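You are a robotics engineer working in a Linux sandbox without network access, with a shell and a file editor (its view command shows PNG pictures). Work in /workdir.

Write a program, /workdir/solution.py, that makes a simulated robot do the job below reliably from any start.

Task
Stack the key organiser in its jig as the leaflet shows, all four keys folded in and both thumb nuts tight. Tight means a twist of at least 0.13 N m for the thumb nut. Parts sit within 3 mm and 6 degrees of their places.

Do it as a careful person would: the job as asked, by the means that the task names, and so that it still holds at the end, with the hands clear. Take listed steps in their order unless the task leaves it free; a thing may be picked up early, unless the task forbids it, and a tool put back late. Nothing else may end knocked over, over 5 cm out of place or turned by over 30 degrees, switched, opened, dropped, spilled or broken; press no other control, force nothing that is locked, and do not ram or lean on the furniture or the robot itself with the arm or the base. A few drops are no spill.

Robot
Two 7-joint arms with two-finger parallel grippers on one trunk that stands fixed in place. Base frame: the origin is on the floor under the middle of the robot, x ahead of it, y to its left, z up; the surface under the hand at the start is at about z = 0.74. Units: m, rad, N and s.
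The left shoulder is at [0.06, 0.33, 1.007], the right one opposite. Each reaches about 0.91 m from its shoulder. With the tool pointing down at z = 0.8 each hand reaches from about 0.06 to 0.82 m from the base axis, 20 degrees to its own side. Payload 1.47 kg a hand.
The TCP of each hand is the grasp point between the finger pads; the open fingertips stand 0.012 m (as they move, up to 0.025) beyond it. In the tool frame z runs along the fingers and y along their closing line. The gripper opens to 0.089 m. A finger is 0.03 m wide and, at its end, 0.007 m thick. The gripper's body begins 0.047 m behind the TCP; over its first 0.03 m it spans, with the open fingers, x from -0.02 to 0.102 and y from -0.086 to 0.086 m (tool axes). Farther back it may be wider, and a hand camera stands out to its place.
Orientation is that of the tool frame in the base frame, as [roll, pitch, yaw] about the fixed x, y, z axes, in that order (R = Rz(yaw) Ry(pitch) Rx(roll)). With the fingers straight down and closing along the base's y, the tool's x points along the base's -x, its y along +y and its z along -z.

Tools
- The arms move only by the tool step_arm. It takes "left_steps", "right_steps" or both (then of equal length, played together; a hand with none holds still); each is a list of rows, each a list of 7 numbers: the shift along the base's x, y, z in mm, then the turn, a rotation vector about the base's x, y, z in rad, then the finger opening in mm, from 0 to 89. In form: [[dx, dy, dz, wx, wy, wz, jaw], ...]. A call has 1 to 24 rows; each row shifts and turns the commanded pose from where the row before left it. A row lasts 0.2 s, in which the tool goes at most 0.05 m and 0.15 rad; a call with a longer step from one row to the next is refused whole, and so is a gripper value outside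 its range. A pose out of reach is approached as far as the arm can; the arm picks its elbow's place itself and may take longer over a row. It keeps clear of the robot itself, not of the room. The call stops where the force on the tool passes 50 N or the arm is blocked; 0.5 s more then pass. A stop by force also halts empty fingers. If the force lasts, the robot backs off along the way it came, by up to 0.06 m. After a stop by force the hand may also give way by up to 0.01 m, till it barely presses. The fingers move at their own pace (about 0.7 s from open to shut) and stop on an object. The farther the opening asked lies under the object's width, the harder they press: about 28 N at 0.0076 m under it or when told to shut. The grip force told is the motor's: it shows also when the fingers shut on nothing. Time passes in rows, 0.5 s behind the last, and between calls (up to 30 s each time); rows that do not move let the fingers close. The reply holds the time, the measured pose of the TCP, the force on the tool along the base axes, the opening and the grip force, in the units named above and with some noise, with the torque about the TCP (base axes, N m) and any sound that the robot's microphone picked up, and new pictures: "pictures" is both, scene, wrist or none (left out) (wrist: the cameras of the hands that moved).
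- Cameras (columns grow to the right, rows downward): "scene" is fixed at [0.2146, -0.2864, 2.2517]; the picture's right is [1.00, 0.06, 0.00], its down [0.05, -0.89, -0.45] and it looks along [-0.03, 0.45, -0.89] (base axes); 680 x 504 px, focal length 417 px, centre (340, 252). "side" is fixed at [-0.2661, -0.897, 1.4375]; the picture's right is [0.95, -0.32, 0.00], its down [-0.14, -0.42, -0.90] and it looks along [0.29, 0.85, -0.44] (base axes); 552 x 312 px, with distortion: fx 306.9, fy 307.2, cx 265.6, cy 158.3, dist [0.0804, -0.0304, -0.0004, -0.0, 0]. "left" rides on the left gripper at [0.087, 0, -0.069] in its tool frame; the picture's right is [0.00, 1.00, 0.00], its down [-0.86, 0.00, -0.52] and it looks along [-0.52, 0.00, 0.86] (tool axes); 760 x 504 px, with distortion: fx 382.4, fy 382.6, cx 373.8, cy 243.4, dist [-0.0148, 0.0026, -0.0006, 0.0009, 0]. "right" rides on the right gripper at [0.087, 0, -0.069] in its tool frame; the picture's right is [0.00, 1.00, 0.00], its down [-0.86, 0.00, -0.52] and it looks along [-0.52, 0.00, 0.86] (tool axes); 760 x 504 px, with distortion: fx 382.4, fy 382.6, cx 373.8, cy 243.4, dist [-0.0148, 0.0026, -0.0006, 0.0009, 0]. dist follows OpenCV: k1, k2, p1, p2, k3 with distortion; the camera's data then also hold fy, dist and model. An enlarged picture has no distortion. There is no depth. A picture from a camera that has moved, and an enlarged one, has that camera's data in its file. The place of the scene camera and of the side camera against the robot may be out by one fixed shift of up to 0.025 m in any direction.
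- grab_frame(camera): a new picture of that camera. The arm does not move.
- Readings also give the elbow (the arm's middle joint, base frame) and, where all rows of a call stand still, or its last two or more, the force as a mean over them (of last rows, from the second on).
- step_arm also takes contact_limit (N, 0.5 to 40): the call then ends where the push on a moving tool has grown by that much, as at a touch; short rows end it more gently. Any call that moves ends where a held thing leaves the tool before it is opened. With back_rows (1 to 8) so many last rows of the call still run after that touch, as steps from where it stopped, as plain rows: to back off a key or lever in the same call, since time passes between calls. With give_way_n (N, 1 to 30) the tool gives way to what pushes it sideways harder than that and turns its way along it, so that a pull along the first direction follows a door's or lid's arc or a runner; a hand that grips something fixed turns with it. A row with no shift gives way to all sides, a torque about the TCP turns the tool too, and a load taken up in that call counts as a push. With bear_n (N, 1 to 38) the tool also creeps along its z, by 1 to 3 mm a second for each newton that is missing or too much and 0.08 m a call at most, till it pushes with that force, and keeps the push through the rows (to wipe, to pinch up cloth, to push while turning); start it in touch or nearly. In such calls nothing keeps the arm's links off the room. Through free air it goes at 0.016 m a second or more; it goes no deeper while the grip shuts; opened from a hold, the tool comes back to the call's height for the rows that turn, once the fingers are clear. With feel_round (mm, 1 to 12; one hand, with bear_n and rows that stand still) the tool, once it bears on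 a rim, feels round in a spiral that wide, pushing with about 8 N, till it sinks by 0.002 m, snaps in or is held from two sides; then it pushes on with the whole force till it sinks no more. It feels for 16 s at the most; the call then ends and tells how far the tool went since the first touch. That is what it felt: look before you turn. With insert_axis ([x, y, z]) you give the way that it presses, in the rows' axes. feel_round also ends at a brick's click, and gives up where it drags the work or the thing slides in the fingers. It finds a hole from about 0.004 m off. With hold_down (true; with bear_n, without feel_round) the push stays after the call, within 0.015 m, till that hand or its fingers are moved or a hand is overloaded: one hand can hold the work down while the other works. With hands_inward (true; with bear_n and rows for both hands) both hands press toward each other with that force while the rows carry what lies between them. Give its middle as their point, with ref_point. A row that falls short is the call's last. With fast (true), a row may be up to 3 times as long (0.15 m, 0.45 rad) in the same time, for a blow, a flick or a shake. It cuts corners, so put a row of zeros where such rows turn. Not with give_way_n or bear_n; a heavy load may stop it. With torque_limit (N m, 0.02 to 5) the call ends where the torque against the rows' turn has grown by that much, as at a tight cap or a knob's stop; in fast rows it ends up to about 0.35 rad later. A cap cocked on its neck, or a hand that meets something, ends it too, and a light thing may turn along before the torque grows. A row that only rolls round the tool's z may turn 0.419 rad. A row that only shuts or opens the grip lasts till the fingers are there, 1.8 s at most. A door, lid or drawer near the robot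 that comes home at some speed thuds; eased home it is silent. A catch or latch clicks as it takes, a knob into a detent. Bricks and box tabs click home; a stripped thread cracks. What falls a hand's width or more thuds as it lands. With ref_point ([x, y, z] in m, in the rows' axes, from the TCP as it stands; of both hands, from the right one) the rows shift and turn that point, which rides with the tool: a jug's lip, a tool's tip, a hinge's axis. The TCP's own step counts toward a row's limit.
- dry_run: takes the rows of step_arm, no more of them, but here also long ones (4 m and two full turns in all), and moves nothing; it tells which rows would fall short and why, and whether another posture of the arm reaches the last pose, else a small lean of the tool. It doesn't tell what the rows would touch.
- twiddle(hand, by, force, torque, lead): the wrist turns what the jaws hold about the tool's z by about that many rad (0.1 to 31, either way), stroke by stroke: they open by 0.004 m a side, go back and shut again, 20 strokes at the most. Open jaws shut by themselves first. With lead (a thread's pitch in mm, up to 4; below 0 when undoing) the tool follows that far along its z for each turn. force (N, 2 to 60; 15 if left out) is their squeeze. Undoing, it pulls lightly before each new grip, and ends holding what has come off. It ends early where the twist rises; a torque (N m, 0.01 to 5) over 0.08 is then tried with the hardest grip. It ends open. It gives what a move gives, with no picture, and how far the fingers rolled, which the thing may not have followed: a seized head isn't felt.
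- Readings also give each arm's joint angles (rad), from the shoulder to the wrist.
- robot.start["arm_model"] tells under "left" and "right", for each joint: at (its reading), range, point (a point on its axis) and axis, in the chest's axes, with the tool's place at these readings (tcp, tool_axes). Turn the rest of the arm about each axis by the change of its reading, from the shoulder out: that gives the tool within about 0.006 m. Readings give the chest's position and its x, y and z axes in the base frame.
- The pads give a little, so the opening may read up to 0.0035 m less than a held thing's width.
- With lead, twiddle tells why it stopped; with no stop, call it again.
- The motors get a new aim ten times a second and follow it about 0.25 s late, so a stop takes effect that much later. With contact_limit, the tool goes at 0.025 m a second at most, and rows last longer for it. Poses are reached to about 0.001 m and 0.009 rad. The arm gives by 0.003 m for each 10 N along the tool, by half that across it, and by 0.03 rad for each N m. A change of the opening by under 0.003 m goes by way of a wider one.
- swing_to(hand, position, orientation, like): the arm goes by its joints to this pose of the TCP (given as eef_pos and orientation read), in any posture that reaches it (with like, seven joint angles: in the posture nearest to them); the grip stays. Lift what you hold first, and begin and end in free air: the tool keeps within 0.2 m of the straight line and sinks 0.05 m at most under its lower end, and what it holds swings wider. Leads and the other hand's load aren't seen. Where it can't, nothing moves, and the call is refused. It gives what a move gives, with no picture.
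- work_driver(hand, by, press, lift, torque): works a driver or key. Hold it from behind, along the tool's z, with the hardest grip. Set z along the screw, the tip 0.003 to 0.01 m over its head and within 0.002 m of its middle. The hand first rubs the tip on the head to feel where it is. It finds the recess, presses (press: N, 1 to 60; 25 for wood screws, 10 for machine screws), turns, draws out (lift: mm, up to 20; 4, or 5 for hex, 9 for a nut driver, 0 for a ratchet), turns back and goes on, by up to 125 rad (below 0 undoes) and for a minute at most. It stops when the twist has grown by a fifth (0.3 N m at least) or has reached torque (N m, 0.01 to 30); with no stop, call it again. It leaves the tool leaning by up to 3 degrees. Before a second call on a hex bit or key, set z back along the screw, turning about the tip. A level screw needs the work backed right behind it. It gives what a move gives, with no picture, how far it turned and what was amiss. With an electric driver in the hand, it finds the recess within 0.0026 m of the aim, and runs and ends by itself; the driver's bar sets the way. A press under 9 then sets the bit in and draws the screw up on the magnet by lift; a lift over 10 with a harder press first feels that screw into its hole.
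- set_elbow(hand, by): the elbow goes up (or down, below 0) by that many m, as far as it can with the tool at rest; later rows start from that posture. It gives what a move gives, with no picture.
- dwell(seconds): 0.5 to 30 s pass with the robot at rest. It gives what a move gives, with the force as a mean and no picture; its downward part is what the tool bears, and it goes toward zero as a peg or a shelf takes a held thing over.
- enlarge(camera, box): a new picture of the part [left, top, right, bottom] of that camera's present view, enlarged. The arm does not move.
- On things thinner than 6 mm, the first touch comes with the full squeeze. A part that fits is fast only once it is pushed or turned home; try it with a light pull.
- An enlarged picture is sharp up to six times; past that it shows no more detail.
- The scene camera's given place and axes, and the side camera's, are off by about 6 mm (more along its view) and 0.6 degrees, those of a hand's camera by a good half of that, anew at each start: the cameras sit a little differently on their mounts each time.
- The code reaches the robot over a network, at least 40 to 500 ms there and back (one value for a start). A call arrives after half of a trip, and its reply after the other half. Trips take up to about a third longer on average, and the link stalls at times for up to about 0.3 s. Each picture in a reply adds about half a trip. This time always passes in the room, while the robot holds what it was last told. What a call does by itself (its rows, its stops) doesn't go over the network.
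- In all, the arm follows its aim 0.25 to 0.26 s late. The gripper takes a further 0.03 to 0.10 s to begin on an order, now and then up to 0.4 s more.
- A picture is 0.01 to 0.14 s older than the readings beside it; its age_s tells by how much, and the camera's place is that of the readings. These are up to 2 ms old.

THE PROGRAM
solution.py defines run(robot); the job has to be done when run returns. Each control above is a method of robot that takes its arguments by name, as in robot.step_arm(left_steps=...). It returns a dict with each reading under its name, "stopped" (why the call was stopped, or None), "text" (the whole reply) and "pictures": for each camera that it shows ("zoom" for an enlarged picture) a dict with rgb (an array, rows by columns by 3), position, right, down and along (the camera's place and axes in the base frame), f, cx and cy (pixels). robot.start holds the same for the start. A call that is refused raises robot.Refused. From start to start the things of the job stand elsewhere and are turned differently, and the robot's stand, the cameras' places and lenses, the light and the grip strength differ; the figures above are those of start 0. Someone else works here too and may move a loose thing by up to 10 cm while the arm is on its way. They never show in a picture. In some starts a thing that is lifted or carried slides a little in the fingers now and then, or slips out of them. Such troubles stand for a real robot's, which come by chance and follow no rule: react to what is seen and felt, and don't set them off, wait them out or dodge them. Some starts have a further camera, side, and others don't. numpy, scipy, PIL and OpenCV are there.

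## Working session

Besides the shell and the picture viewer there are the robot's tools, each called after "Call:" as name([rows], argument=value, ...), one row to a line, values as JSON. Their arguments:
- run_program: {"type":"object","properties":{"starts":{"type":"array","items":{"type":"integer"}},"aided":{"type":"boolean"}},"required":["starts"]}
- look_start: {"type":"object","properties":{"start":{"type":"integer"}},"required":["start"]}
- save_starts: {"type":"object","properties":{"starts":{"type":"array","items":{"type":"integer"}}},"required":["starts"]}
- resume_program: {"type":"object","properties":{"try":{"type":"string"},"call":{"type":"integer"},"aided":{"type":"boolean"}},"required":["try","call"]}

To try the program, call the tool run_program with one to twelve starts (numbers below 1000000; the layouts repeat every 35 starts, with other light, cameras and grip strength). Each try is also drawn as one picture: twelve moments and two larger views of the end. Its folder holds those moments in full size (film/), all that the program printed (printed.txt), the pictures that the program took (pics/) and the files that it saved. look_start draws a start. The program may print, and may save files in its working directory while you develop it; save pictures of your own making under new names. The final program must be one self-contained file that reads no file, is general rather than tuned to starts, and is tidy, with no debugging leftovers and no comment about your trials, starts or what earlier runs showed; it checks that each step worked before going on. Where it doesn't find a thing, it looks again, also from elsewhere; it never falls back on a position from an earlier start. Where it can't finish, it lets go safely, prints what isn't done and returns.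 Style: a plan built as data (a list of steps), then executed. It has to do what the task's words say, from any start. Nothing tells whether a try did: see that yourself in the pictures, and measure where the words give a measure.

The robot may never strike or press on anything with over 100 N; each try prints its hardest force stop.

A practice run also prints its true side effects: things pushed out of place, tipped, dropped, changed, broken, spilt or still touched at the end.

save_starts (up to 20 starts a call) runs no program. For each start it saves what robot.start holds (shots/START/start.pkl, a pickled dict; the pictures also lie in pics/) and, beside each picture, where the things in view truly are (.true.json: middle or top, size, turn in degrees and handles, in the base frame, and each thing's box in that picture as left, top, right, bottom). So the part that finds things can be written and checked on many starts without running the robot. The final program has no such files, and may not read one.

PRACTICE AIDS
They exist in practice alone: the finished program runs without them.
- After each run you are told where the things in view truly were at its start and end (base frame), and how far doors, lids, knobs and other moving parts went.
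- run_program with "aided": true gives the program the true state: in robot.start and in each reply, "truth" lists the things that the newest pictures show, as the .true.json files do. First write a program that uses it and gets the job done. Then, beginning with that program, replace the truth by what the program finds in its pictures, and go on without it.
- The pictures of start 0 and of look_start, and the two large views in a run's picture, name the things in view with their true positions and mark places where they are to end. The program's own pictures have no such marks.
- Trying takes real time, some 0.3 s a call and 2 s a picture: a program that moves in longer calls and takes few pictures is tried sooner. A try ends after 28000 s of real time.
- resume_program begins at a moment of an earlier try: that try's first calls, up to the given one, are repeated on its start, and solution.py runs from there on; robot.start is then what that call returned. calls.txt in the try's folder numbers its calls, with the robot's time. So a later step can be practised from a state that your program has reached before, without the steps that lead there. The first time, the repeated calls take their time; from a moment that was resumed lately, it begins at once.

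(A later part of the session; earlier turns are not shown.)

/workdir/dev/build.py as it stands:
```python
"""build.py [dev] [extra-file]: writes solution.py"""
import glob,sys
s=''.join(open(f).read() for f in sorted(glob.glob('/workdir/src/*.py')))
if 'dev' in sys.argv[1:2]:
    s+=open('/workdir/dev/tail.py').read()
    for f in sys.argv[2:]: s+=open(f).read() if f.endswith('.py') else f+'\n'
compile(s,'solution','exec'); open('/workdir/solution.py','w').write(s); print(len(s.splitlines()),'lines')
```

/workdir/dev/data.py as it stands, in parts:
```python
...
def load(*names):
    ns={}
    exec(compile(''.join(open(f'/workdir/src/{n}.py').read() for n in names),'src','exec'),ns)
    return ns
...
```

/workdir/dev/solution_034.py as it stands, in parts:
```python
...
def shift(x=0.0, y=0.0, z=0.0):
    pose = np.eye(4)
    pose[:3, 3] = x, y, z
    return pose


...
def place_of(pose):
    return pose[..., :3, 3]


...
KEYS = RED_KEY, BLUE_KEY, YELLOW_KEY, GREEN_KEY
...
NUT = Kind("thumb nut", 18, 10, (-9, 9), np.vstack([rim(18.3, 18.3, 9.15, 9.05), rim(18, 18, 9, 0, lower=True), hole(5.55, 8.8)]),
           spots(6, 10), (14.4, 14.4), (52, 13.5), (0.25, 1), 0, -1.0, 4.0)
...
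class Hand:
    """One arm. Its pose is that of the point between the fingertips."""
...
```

View /workdir/dev/v0.png

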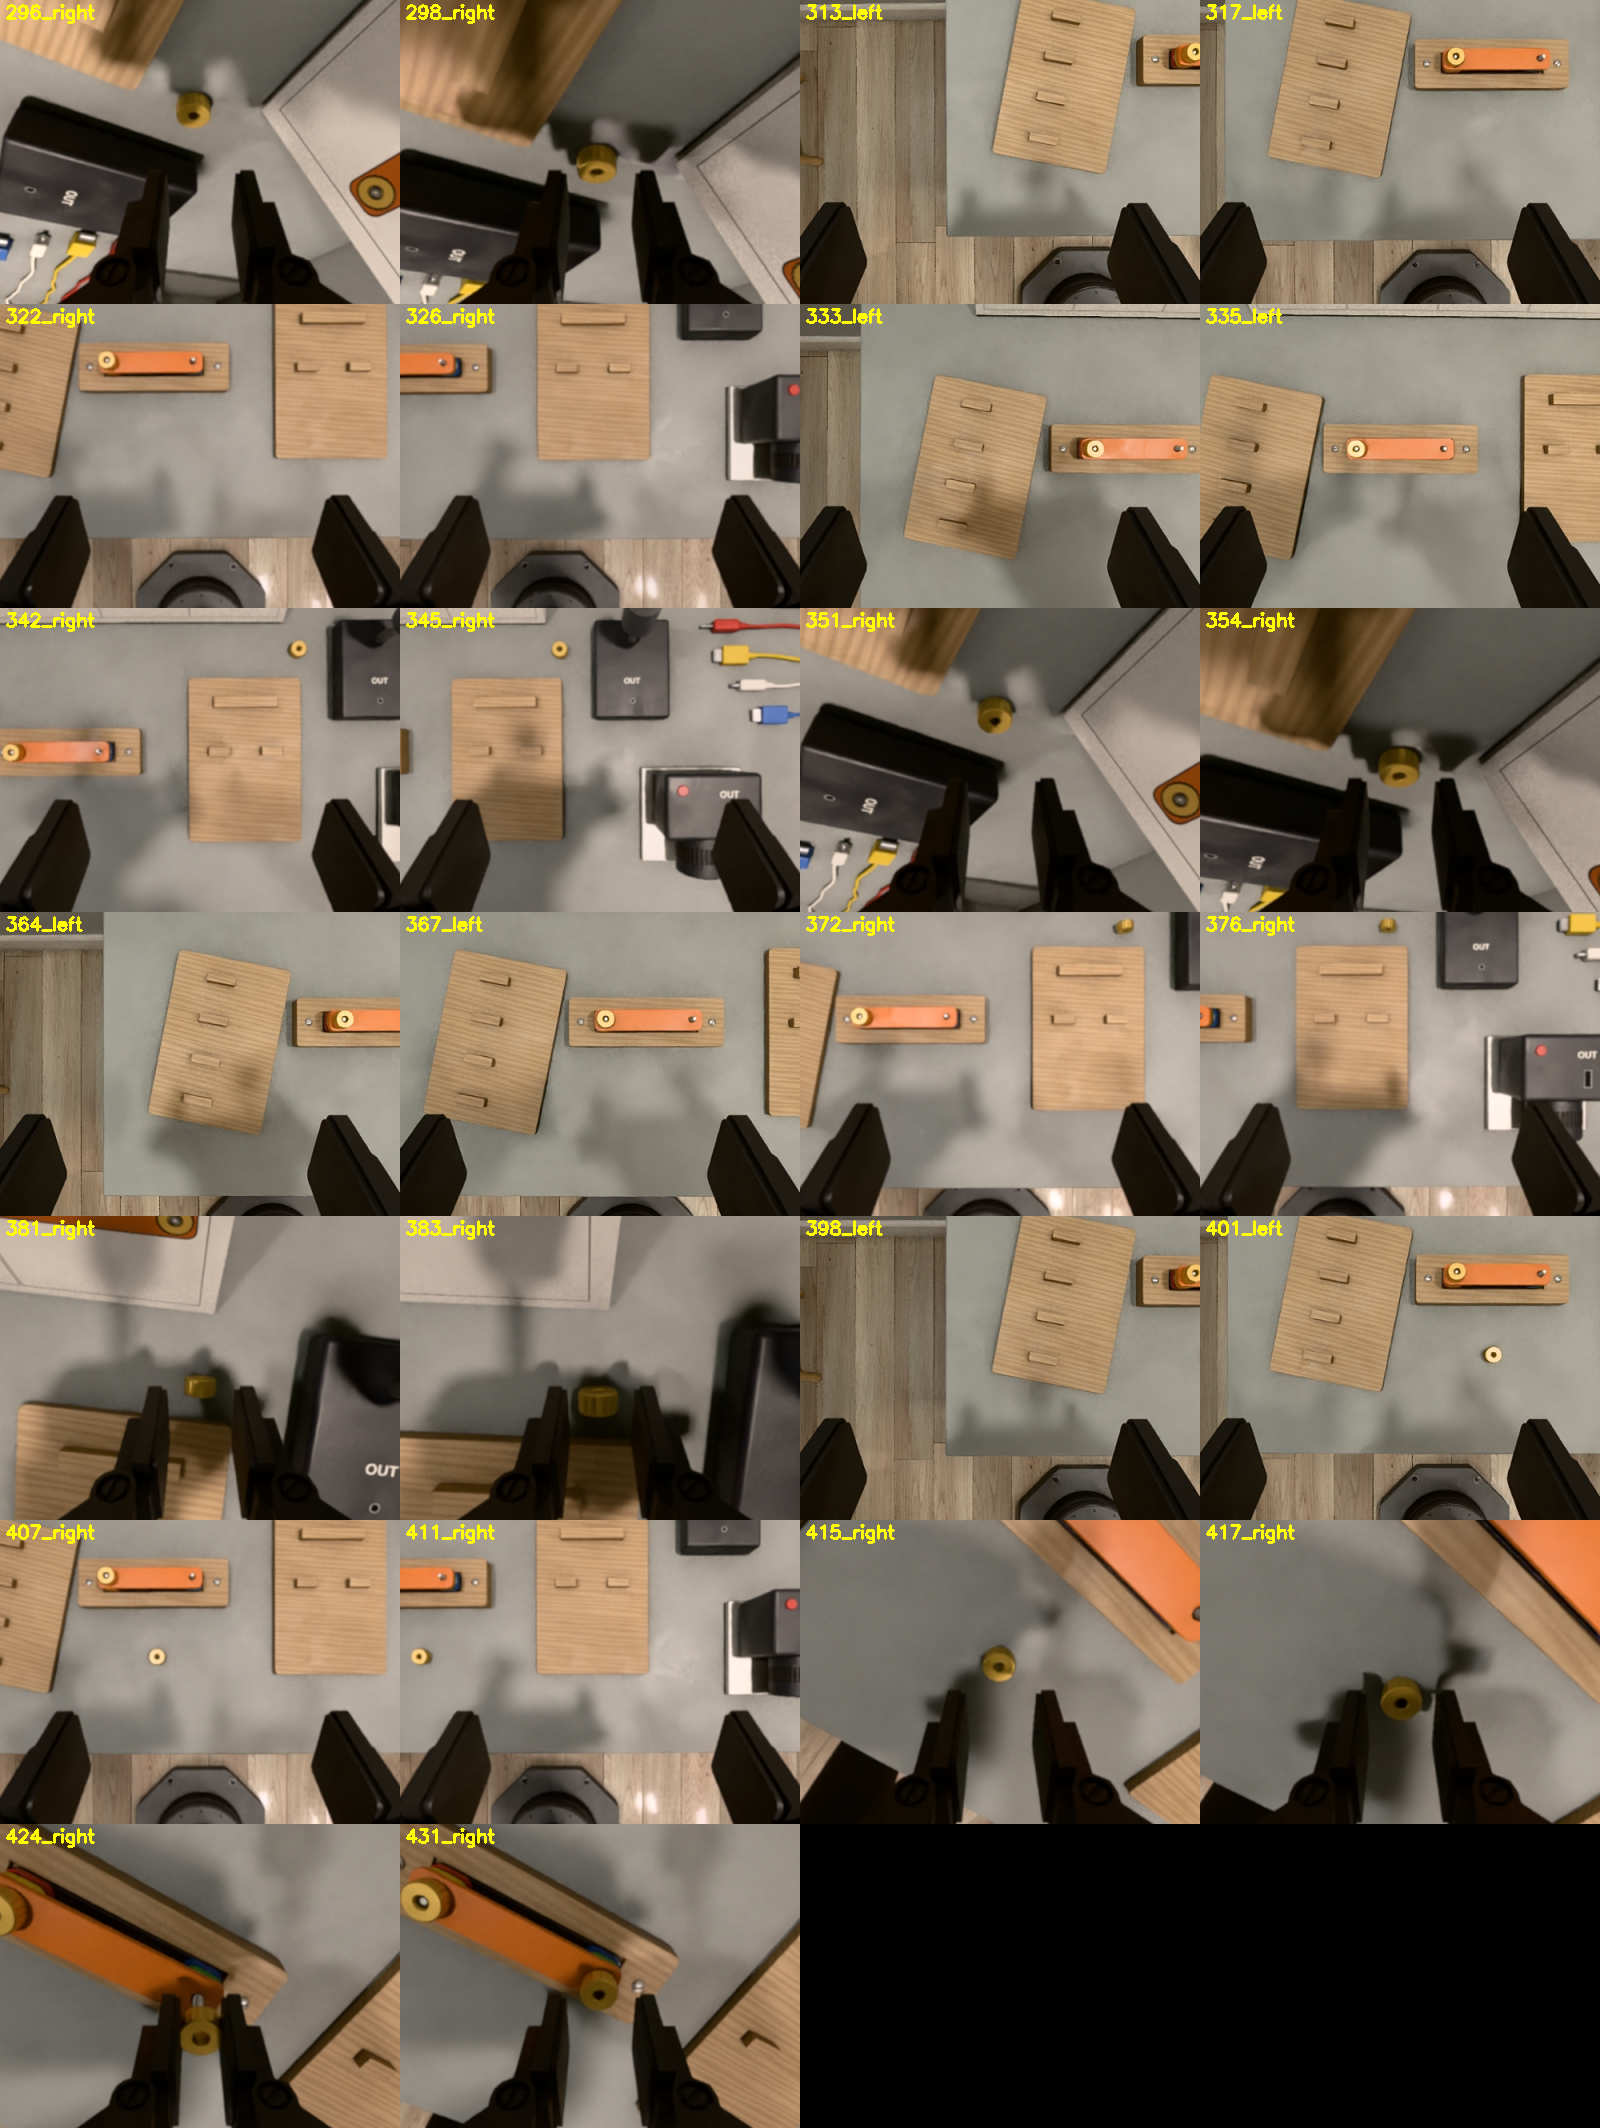

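View /workdir/dev/v1.png

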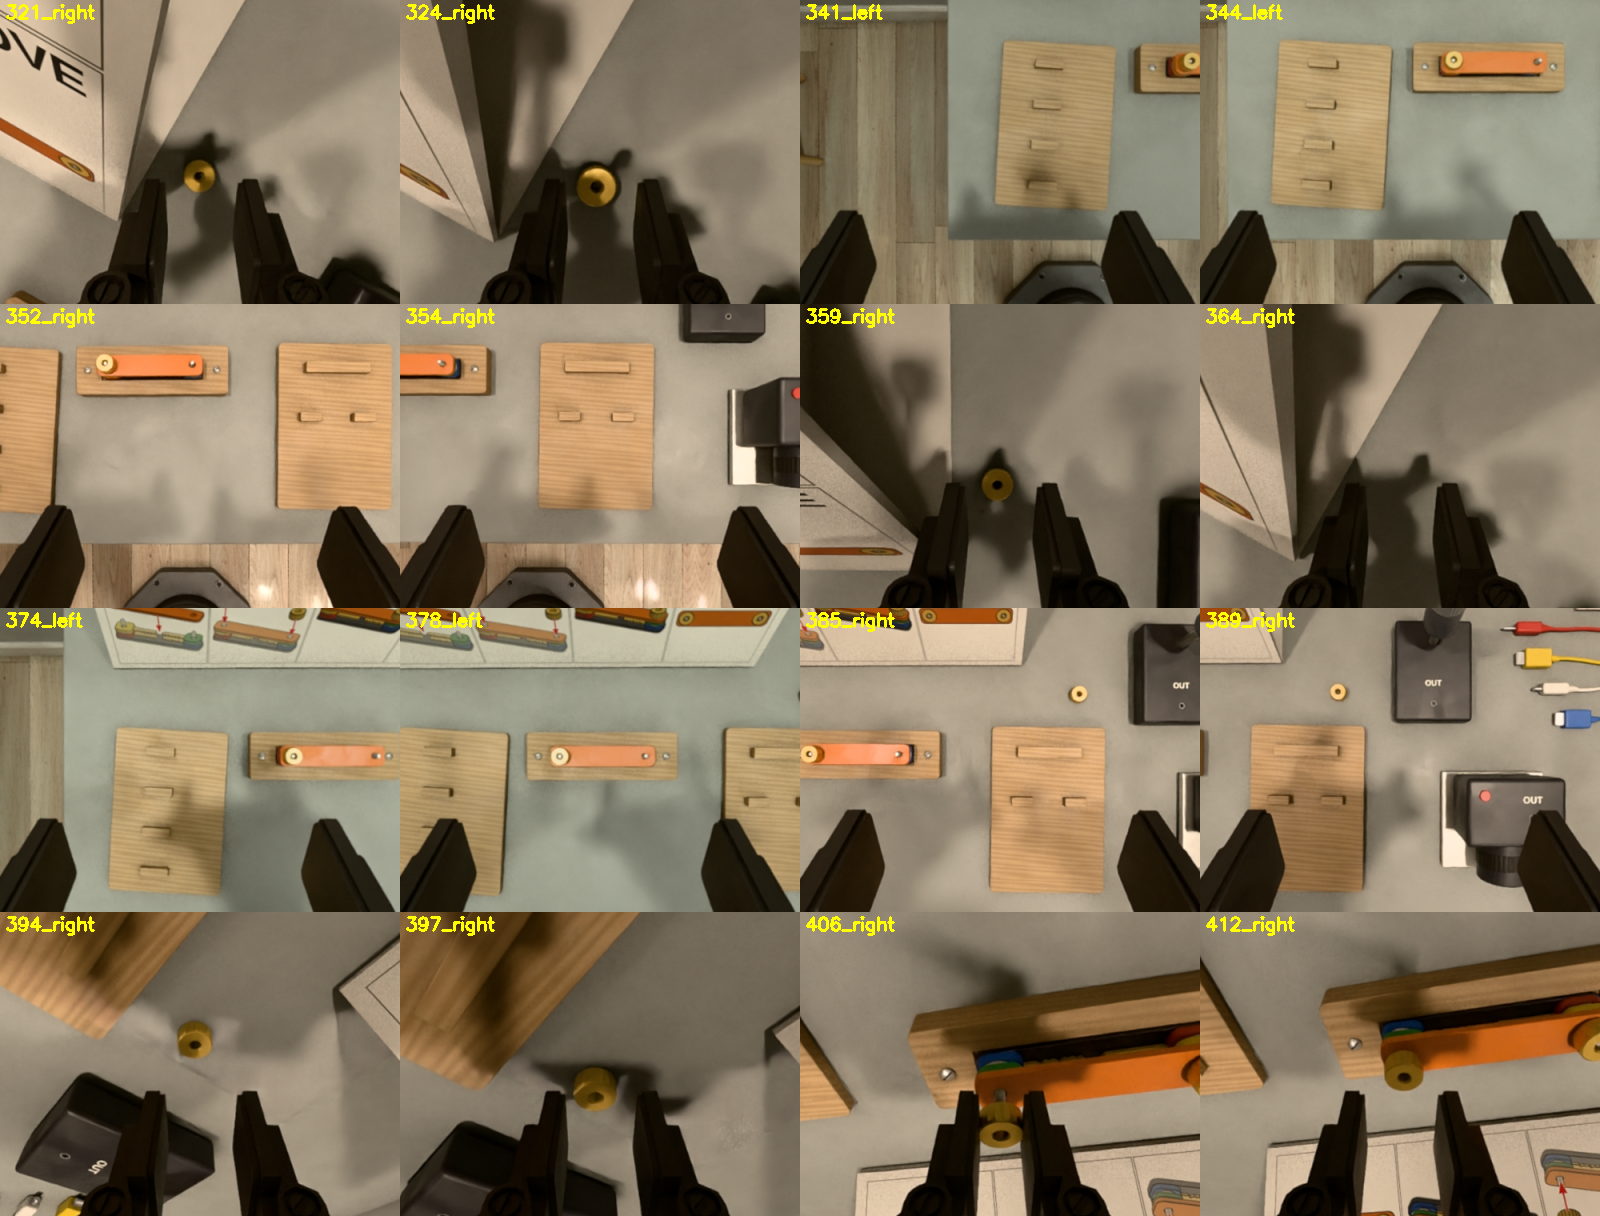

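```bash
cd /workdir; cat dev/tail.py; grep -H "pick . thumb nut" runs/02[2-8]_start{96,118,153}/printed.txt runs/033*/printed.txt 2>/dev/null | cut -c6-160
```

```text
# ======== dev logging
import pickle, sys
np.set_printoptions(suppress=True, linewidth=200, precision=1)
LOG = []; DEV = {}
def _t(): return max(h.reply['clock'] for h in DEV['job'].hands)
def _rel(p): return inverse(DEV['job'].bench.jig) @ p
_look = Hand.look
def look(self):
    v = _look(self); job = DEV['job']; f = sys._getframe(1); tag = f.f_code.co_name
    pic = dict(self.reply['pictures'][self.side]); name = f's{len(LOG):02d}_{tag}.png'
    cv2.imwrite(name, np.asarray(pic.pop('rgb'))[..., ::-1])
    loc = f.f_locals; part = loc.get('part') or (loc['grip'].part if 'grip' in loc else None)
    kind = loc.get('kind') or (part.kind if part else None)
    exp = loc['seat'] if tag in ('on_post', 'already_on') else self.pose @ loc['grip'].held if tag == 'see_held' else part.pose if part else None
    LOG.append(dict(tag=tag, side=self.side, pose=self.pose, pic=pic, file=name, gap=self.gap, truth=self.reply.get('truth'), t=self.reply['clock'],
                    mount=self.lens.mount.copy(), grey=self.lens.grey, jig=job.bench.jig if job.bench else None, kind=kind and ('lying' if kind is LYING_NUT else kind.name), expect=exp))
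    pickle.dump(LOG, open('log.pkl', 'wb')); return v
Hand.look = look
def _wrap(cls, name, show):
    old = getattr(cls, name)
    def new(self, *a, **k):
        r = old(self, *a, **k); s = show(self, r, *a, **k)
        if s: print(f'  {_t():.0f} {name} {s}', flush=True)
        return r
    setattr(cls, name, new)
def _pose(p): return f'{place_of(p)} h{heading(p)/DEG:.0f} s{slant(p)/DEG:.0f}'
def _grip(g): return f'{g.hand.side[0]} {g.part.kind.name} c{g.cost:.1f} {"direct" if g.direct else "VIA"} slant{slant(g.pose)/DEG:.0f} held{place_of(g.held)} gap{g.hand.gap:.1f} roll{g.hand.roll_at(g.pose)/DEG:.0f} tw{g.hand.twist:.1f}'
_init = Job.__init__
def init(self, *a): _init(self, *a); DEV['job'] = self
Job.__init__ = init
_wrap(Job, 'pick', lambda s, r, g: _grip(g))
_wrap(Job, 'approach', lambda s, r, *a: None if r.direct and r.cost < 4 else f'c{r.cost:.1f} {_pose(r.part.pose)}')
_wrap(Job, 'see_held', lambda s, r, g: _pose(g.held))
_wrap(Job, 'insert', lambda s, r, g, seat: f'{r} {place_of(inverse(seat) @ g.hand.pose @ g.held)} F{g.hand.reply[g.hand.side + "_wrist_force"]}')
_wrap(Hand, 'unwind', lambda s, r: f'{s.side[0]} twist {s.twist:.2f} err {distance(s.pose, s.aim):.1f}')
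_wrap(Hand, 'feel', lambda s, r, *a: f'{r:.1f}')
_wrap(Job, 'on_post', lambda s, r, h, k, seat: _pose(inverse(seat) @ r))
_wrap(Job, 'set_down', lambda s, r, g: _pose(g.part.pose))
_wrap(Job, 'screw', lambda s, r, n, t: f'{r} torque {t}')
_wrap(Job, 'straddle', lambda s, r, p, h: f'{r.side[0]} {place_of(inverse(p.pose) @ r.pose)} s{slant(r.pose)/DEG:.1f}')
_wrap(Job, 'jog', lambda s, r, h, z: f'{h.pose[2,3]-z:.1f}')
_wrap(Job, 'swing_back', lambda s, r, k, a: f'{k.kind.name} {a/DEG:.1f}')
_swung = find_swung
def find_swung(view, kind, seat):
    p = _swung(view, kind, seat); print(f'  swung {kind.name} {wrap(heading(p)-heading(seat))/DEG:.1f} agree {agreement([view], kind.edges, p):.2f}'); return p
_wrap(Job, 'find_jig', lambda s, r: _pose(s.bench.jig))
_wrap(Bench, 'find_parts', lambda s, r, *a: _pose(s.jig) + ' | ' + ' '.join(f'{"LY" if p.kind is LYING_NUT else p.kind.name[:3]}{place_of(p.pose).round().astype(int)}' for p in s.loose))
_wrap(Hand, 'home_in', lambda s, r, t: None if np.linalg.norm((t - s.pose)[:2, 3]) < 0.6 else f'{(t - s.pose)[:2, 3]}')
_read = Hand.read; _YAW = {}
def read(self, reply):
    _read(self, reply); ch = []
    if 'fingers rolled' in reply: print(f"  {reply['clock']:.0f} twiddle {reply['fingers rolled']} {reply['stopped'] or ''} s{slant(self.pose)/DEG:.1f}", flush=True)
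    for t in reply.get('truth') or []:
        if 'key' in t['name'] and 0.7595 < t['centre'][2] < 0.772:
            y = abs(t['yaw'])
            if abs(_YAW.get(t['name'], 90) - y) > 1.5 and 'job' in DEV and not (DEV['job'].grip and DEV['job'].grip.part.kind.name == t['name']): _YAW[t['name']] = y; ch.append(f"{t['name'][:3]}{y:.0f}")
    if ch: print(f"  {reply['clock']:.0f} YAW", *ch)
Hand.read = read
_wrap(Job, 'drag', lambda s, r, h, p: f'{h.side[0]} {p.kind.name} from {_pose(p.pose)}')
022_start96/printed.txt:  531 pick l thumb nut c1.5 direct slant9 held[-0.7  0.   2.7] gap16.6 roll144
022_start96/printed.txt:  772 pick r thumb nut c40.8 direct slant31 held[-4.8  0.   7.2] gap16.9 roll149
024_start118/printed.txt:  431 pick l thumb nut c0.0 direct slant0 held[-0.   0.   1.7] gap17.4 roll176 tw0.4
024_start118/printed.txt:  554 pick r thumb nut c10.8 direct slant19 held[2.4 0.  4.7] gap16.8 roll70 tw0.1
025_start153/printed.txt:  414 pick l thumb nut c0.0 direct slant0 held[0.2 0.  2.2] gap17.6 roll176 tw0.6
025_start153/printed.txt:  628 pick r thumb nut c12.2 direct slant21 held[2.7 0.  5.5] gap16.6 roll70 tw0.2
033_start182/printed.txt:  478 pick r thumb nut c0.1 direct slant2 held[0.2 0.  1. ] gap18.0 roll179 tw0.4
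033_start182/printed.txt:  700 pick r thumb nut c1.3 direct slant0 held[3.4 0.  0.6] gap17.8 roll97 tw0.2
033_start186/printed.txt:  445 pick r thumb nut c0.1 direct slant2 held[-0.4  0.   1. ] gap18.3 roll177 tw0.3
033_start186/printed.txt:  724 pick r thumb nut c0.0 direct slant0 held[-0.4  0.   1.4] gap18.0 roll182 tw0.1
033_start195/printed.txt:  398 pick l thumb nut c0.0 direct slant0 held[-0.8  0.   0.8] gap16.6 roll177 tw0.1
033_start195/printed.txt:  600 pick l thumb nut c0.0 direct slant0 held[0.1 0.  1.3] gap17.9 roll176 tw0.1
033_start196/printed.txt:  453 pick l thumb nut c0.0 direct slant0 held[0.3 0.  0.5] gap17.8 roll181 tw0.1
033_start196/printed.txt:  667 pick l thumb nut c0.0 direct slant0 held[-0.2  0.   0.6] gap17.7 roll182 tw0.1
033_start199/printed.txt:  478 pick r thumb nut c0.1 direct slant2 held[-0.7  0.   0.8] gap18.0 roll179 tw0.2
033_start199/printed.txt:  700 pick r thumb nut c0.0 direct slant0 held[0.8 0.  0.9] gap17.6 roll183 tw0.0
033_start200/printed.txt:  614 pick l thumb nut c0.0 direct slant0 held[1.8 0.  1.3] gap17.8 roll184 tw0.2
033_start200/printed.txt:  853 pick r thumb nut c0.3 direct slant4 held[1.1 0.  1.9] gap17.6 roll190 tw0.1
033_start202/printed.txt:  461 pick l thumb nut c0.0 direct slant0 held[-1.   0.   0.8] gap17.9 roll189 tw0.1
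033_start202/printed.txt:  746 pick r thumb nut c3.6 direct slant15 held[-1.3  0.   4. ] gap17.5 roll226 tw0.1
033_start204/printed.txt:  538 pick r thumb nut c0.1 direct slant2 held[0.3 0.  1.2] gap17.8 roll179 tw0.1
033_start204/printed.txt:  770 pick r thumb nut c0.0 direct slant0 held[-0.3  0.   0.8] gap17.9 roll177 tw0.1
033_start205/printed.txt:  464 pick l thumb nut c0.0 direct slant0 held[-0.6  0.   1.3] gap17.6 roll181 tw0.1
033_start205/printed.txt:  671 pick l thumb nut c1.4 direct slant9 held[-0.3  0.   2.8] gap16.9 roll183 tw0.0
033_start207/printed.txt:  451 pick l thumb nut c0.3 direct slant4 held[-0.3  0.   1.6] gap17.5 roll180 tw0.1
033_start207/printed.txt:  680 pick r thumb nut c4.8 direct slant15 held[1.4 0.  4.3] gap17.7 roll111 tw0.1
033_start208/printed.txt:  488 pick l thumb nut c0.0 direct slant0 held[0.5 0.  0.5] gap17.8 roll180 tw0.3
033_start208/printed.txt:  720 pick r thumb nut c0.9 direct slant6 held[0.8 0.  2.2] gap17.7 roll89 tw0.3
033_start209/printed.txt:  459 pick l thumb nut c0.0 direct slant0 held[-0.6  0.   0.5] gap16.6 roll177 tw0.2
033_start209/printed.txt:  669 pick l thumb nut c0.0 direct slant0 held[-0.4  0.   0.6] gap17.5 roll183 tw0.1
```

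```bash
cd /workdir; sed -n 244,266p runs/034_start238/calls.txt | tr '\n' ';'; cat dev/x_watch.py; python3 - <<'E'
import pickle
L=pickle.load(open('/workdir/runs/025_start153/log.pkl','rb'))
for e in L[-8:-6]: print(e['tag'],[t for t in e['truth'] if 'nut' in t['name']])
E
```

```text
244 709.0 s step_arm;245 710.5 s step_arm;246 712.2 s swing_to;247 715.5 s step_arm;248 716.4 s step_arm;249 718.8 s step_arm;250 719.7 s step_arm;251 723.3 s step_arm;252 728.4 s step_arm;253 729.8 s step_arm;254 730.8 s step_arm;255 733.4 s step_arm;256 734.3 s step_arm;257 749.2 s step_arm;258 750.1 s step_arm;259 753.7 s step_arm;260 755.4 s step_arm;261 756.3 s step_arm;262 758.1 s step_arm;263 760.0 s step_arm;264 761.1 s step_arm;265 762.0 s step_arm;266 782.2 s twiddle;
def _watch(hand, what):
    hand.look(); g = DEV['job'].grip
    print(f'  WATCH {what} gap {hand.gap:.1f} hand {_pose(hand.pose)}', *[f"{t['name']} {np.round(np.array(t['centre']) * 1000)} t{t['tilt']} y{t['yaw']}" for t in hand.reply.get('truth') or [] if np.linalg.norm(np.array(t['centre']) * 1000 - place_of(hand.pose)) < 70 and any(k in t['name'] for k in ('key', 'nut', 'spacer', 'top bar'))], flush=True)
_pick1, _let1, _rise1 = Job.pick, Job.let_go, Job.rise
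def _pick(self, grip): _pick1(self, grip); _watch(grip.hand, 'picked')
def _let(self, hand): _watch(hand, 'before let go'); _let1(self, hand); _watch(hand, 'after let go')
Job.pick, Job.let_go = _pick, _let
on_post [{'name': 'thumb nut', 'centre': [0.798, -0.204, 0.745], 'size': [0.018, 0.018, 0.01], 'yaw': 6.0, 'tilt': 0, 'foot_top_z': [0.74, 0.75]}, {'name': 'thumb nut', 'centre': [0.68, 0.11, 0.78], 'size': [0.018, 0.018, 0.01], 'yaw': -156.0, 'tilt': 0, 'foot_top_z': [0.775, 0.785]}]
approach [{'name': 'thumb nut', 'centre': [0.798, -0.204, 0.745], 'size': [0.018, 0.018, 0.01], 'yaw': 6.0, 'tilt': 0, 'foot_top_z': [0.74, 0.75]}, {'name': 'thumb nut', 'centre': [0.68, 0.11, 0.78], 'size': [0.018, 0.018, 0.01], 'yaw': -156.0, 'tilt': 0, 'foot_top_z': [0.775, 0.785]}]
```

```bash
cd /workdir; cat > dev/x_held.py <<'E'
_read2 = Hand.read; _LAST = {}
def read2(self, reply):
    _read2(self, reply)
    job = DEV.get('job'); g = job and job.grip
    if not g or g.hand is not self or g.held is None: return
    k = g.part.kind; word = k.name.split()[-1] if k not in KEYS else k.name
    est = self.pose @ g.held @ shift((15.7 if k in KEYS else 0), 0, k.height / 2)
    ts = [t for t in reply.get('truth') or [] if word in t['name'] and 'bottom' not in t['name']]
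    if not ts: return
    t = min(ts, key=lambda t: np.linalg.norm(np.array(t['centre']) * 1000 - place_of(est)))
    d = np.array(t['centre']) * 1000 - place_of(est); cur = np.r_[d, t['tilt'] / 3]
    if k is NUT or np.abs(cur - _LAST.get(id(g), np.zeros(4))).max() > 1.5:
        _LAST[id(g)] = cur
        print(f"    {reply['clock']:.0f} HELD {k.name} true-est {d} inhand {self.pose[:3,:3].T @ d} tilt {t['tilt']} z {est[2,3]:.1f} gap {self.gap:.1f} F{reply[self.side + '_wrist_force']} in {sys._getframe(2).f_code.co_name}", flush=True)
Hand.read = read2
E
python3 dev/build.py dev dev/x_held.py
```

```text
1646 lines
```

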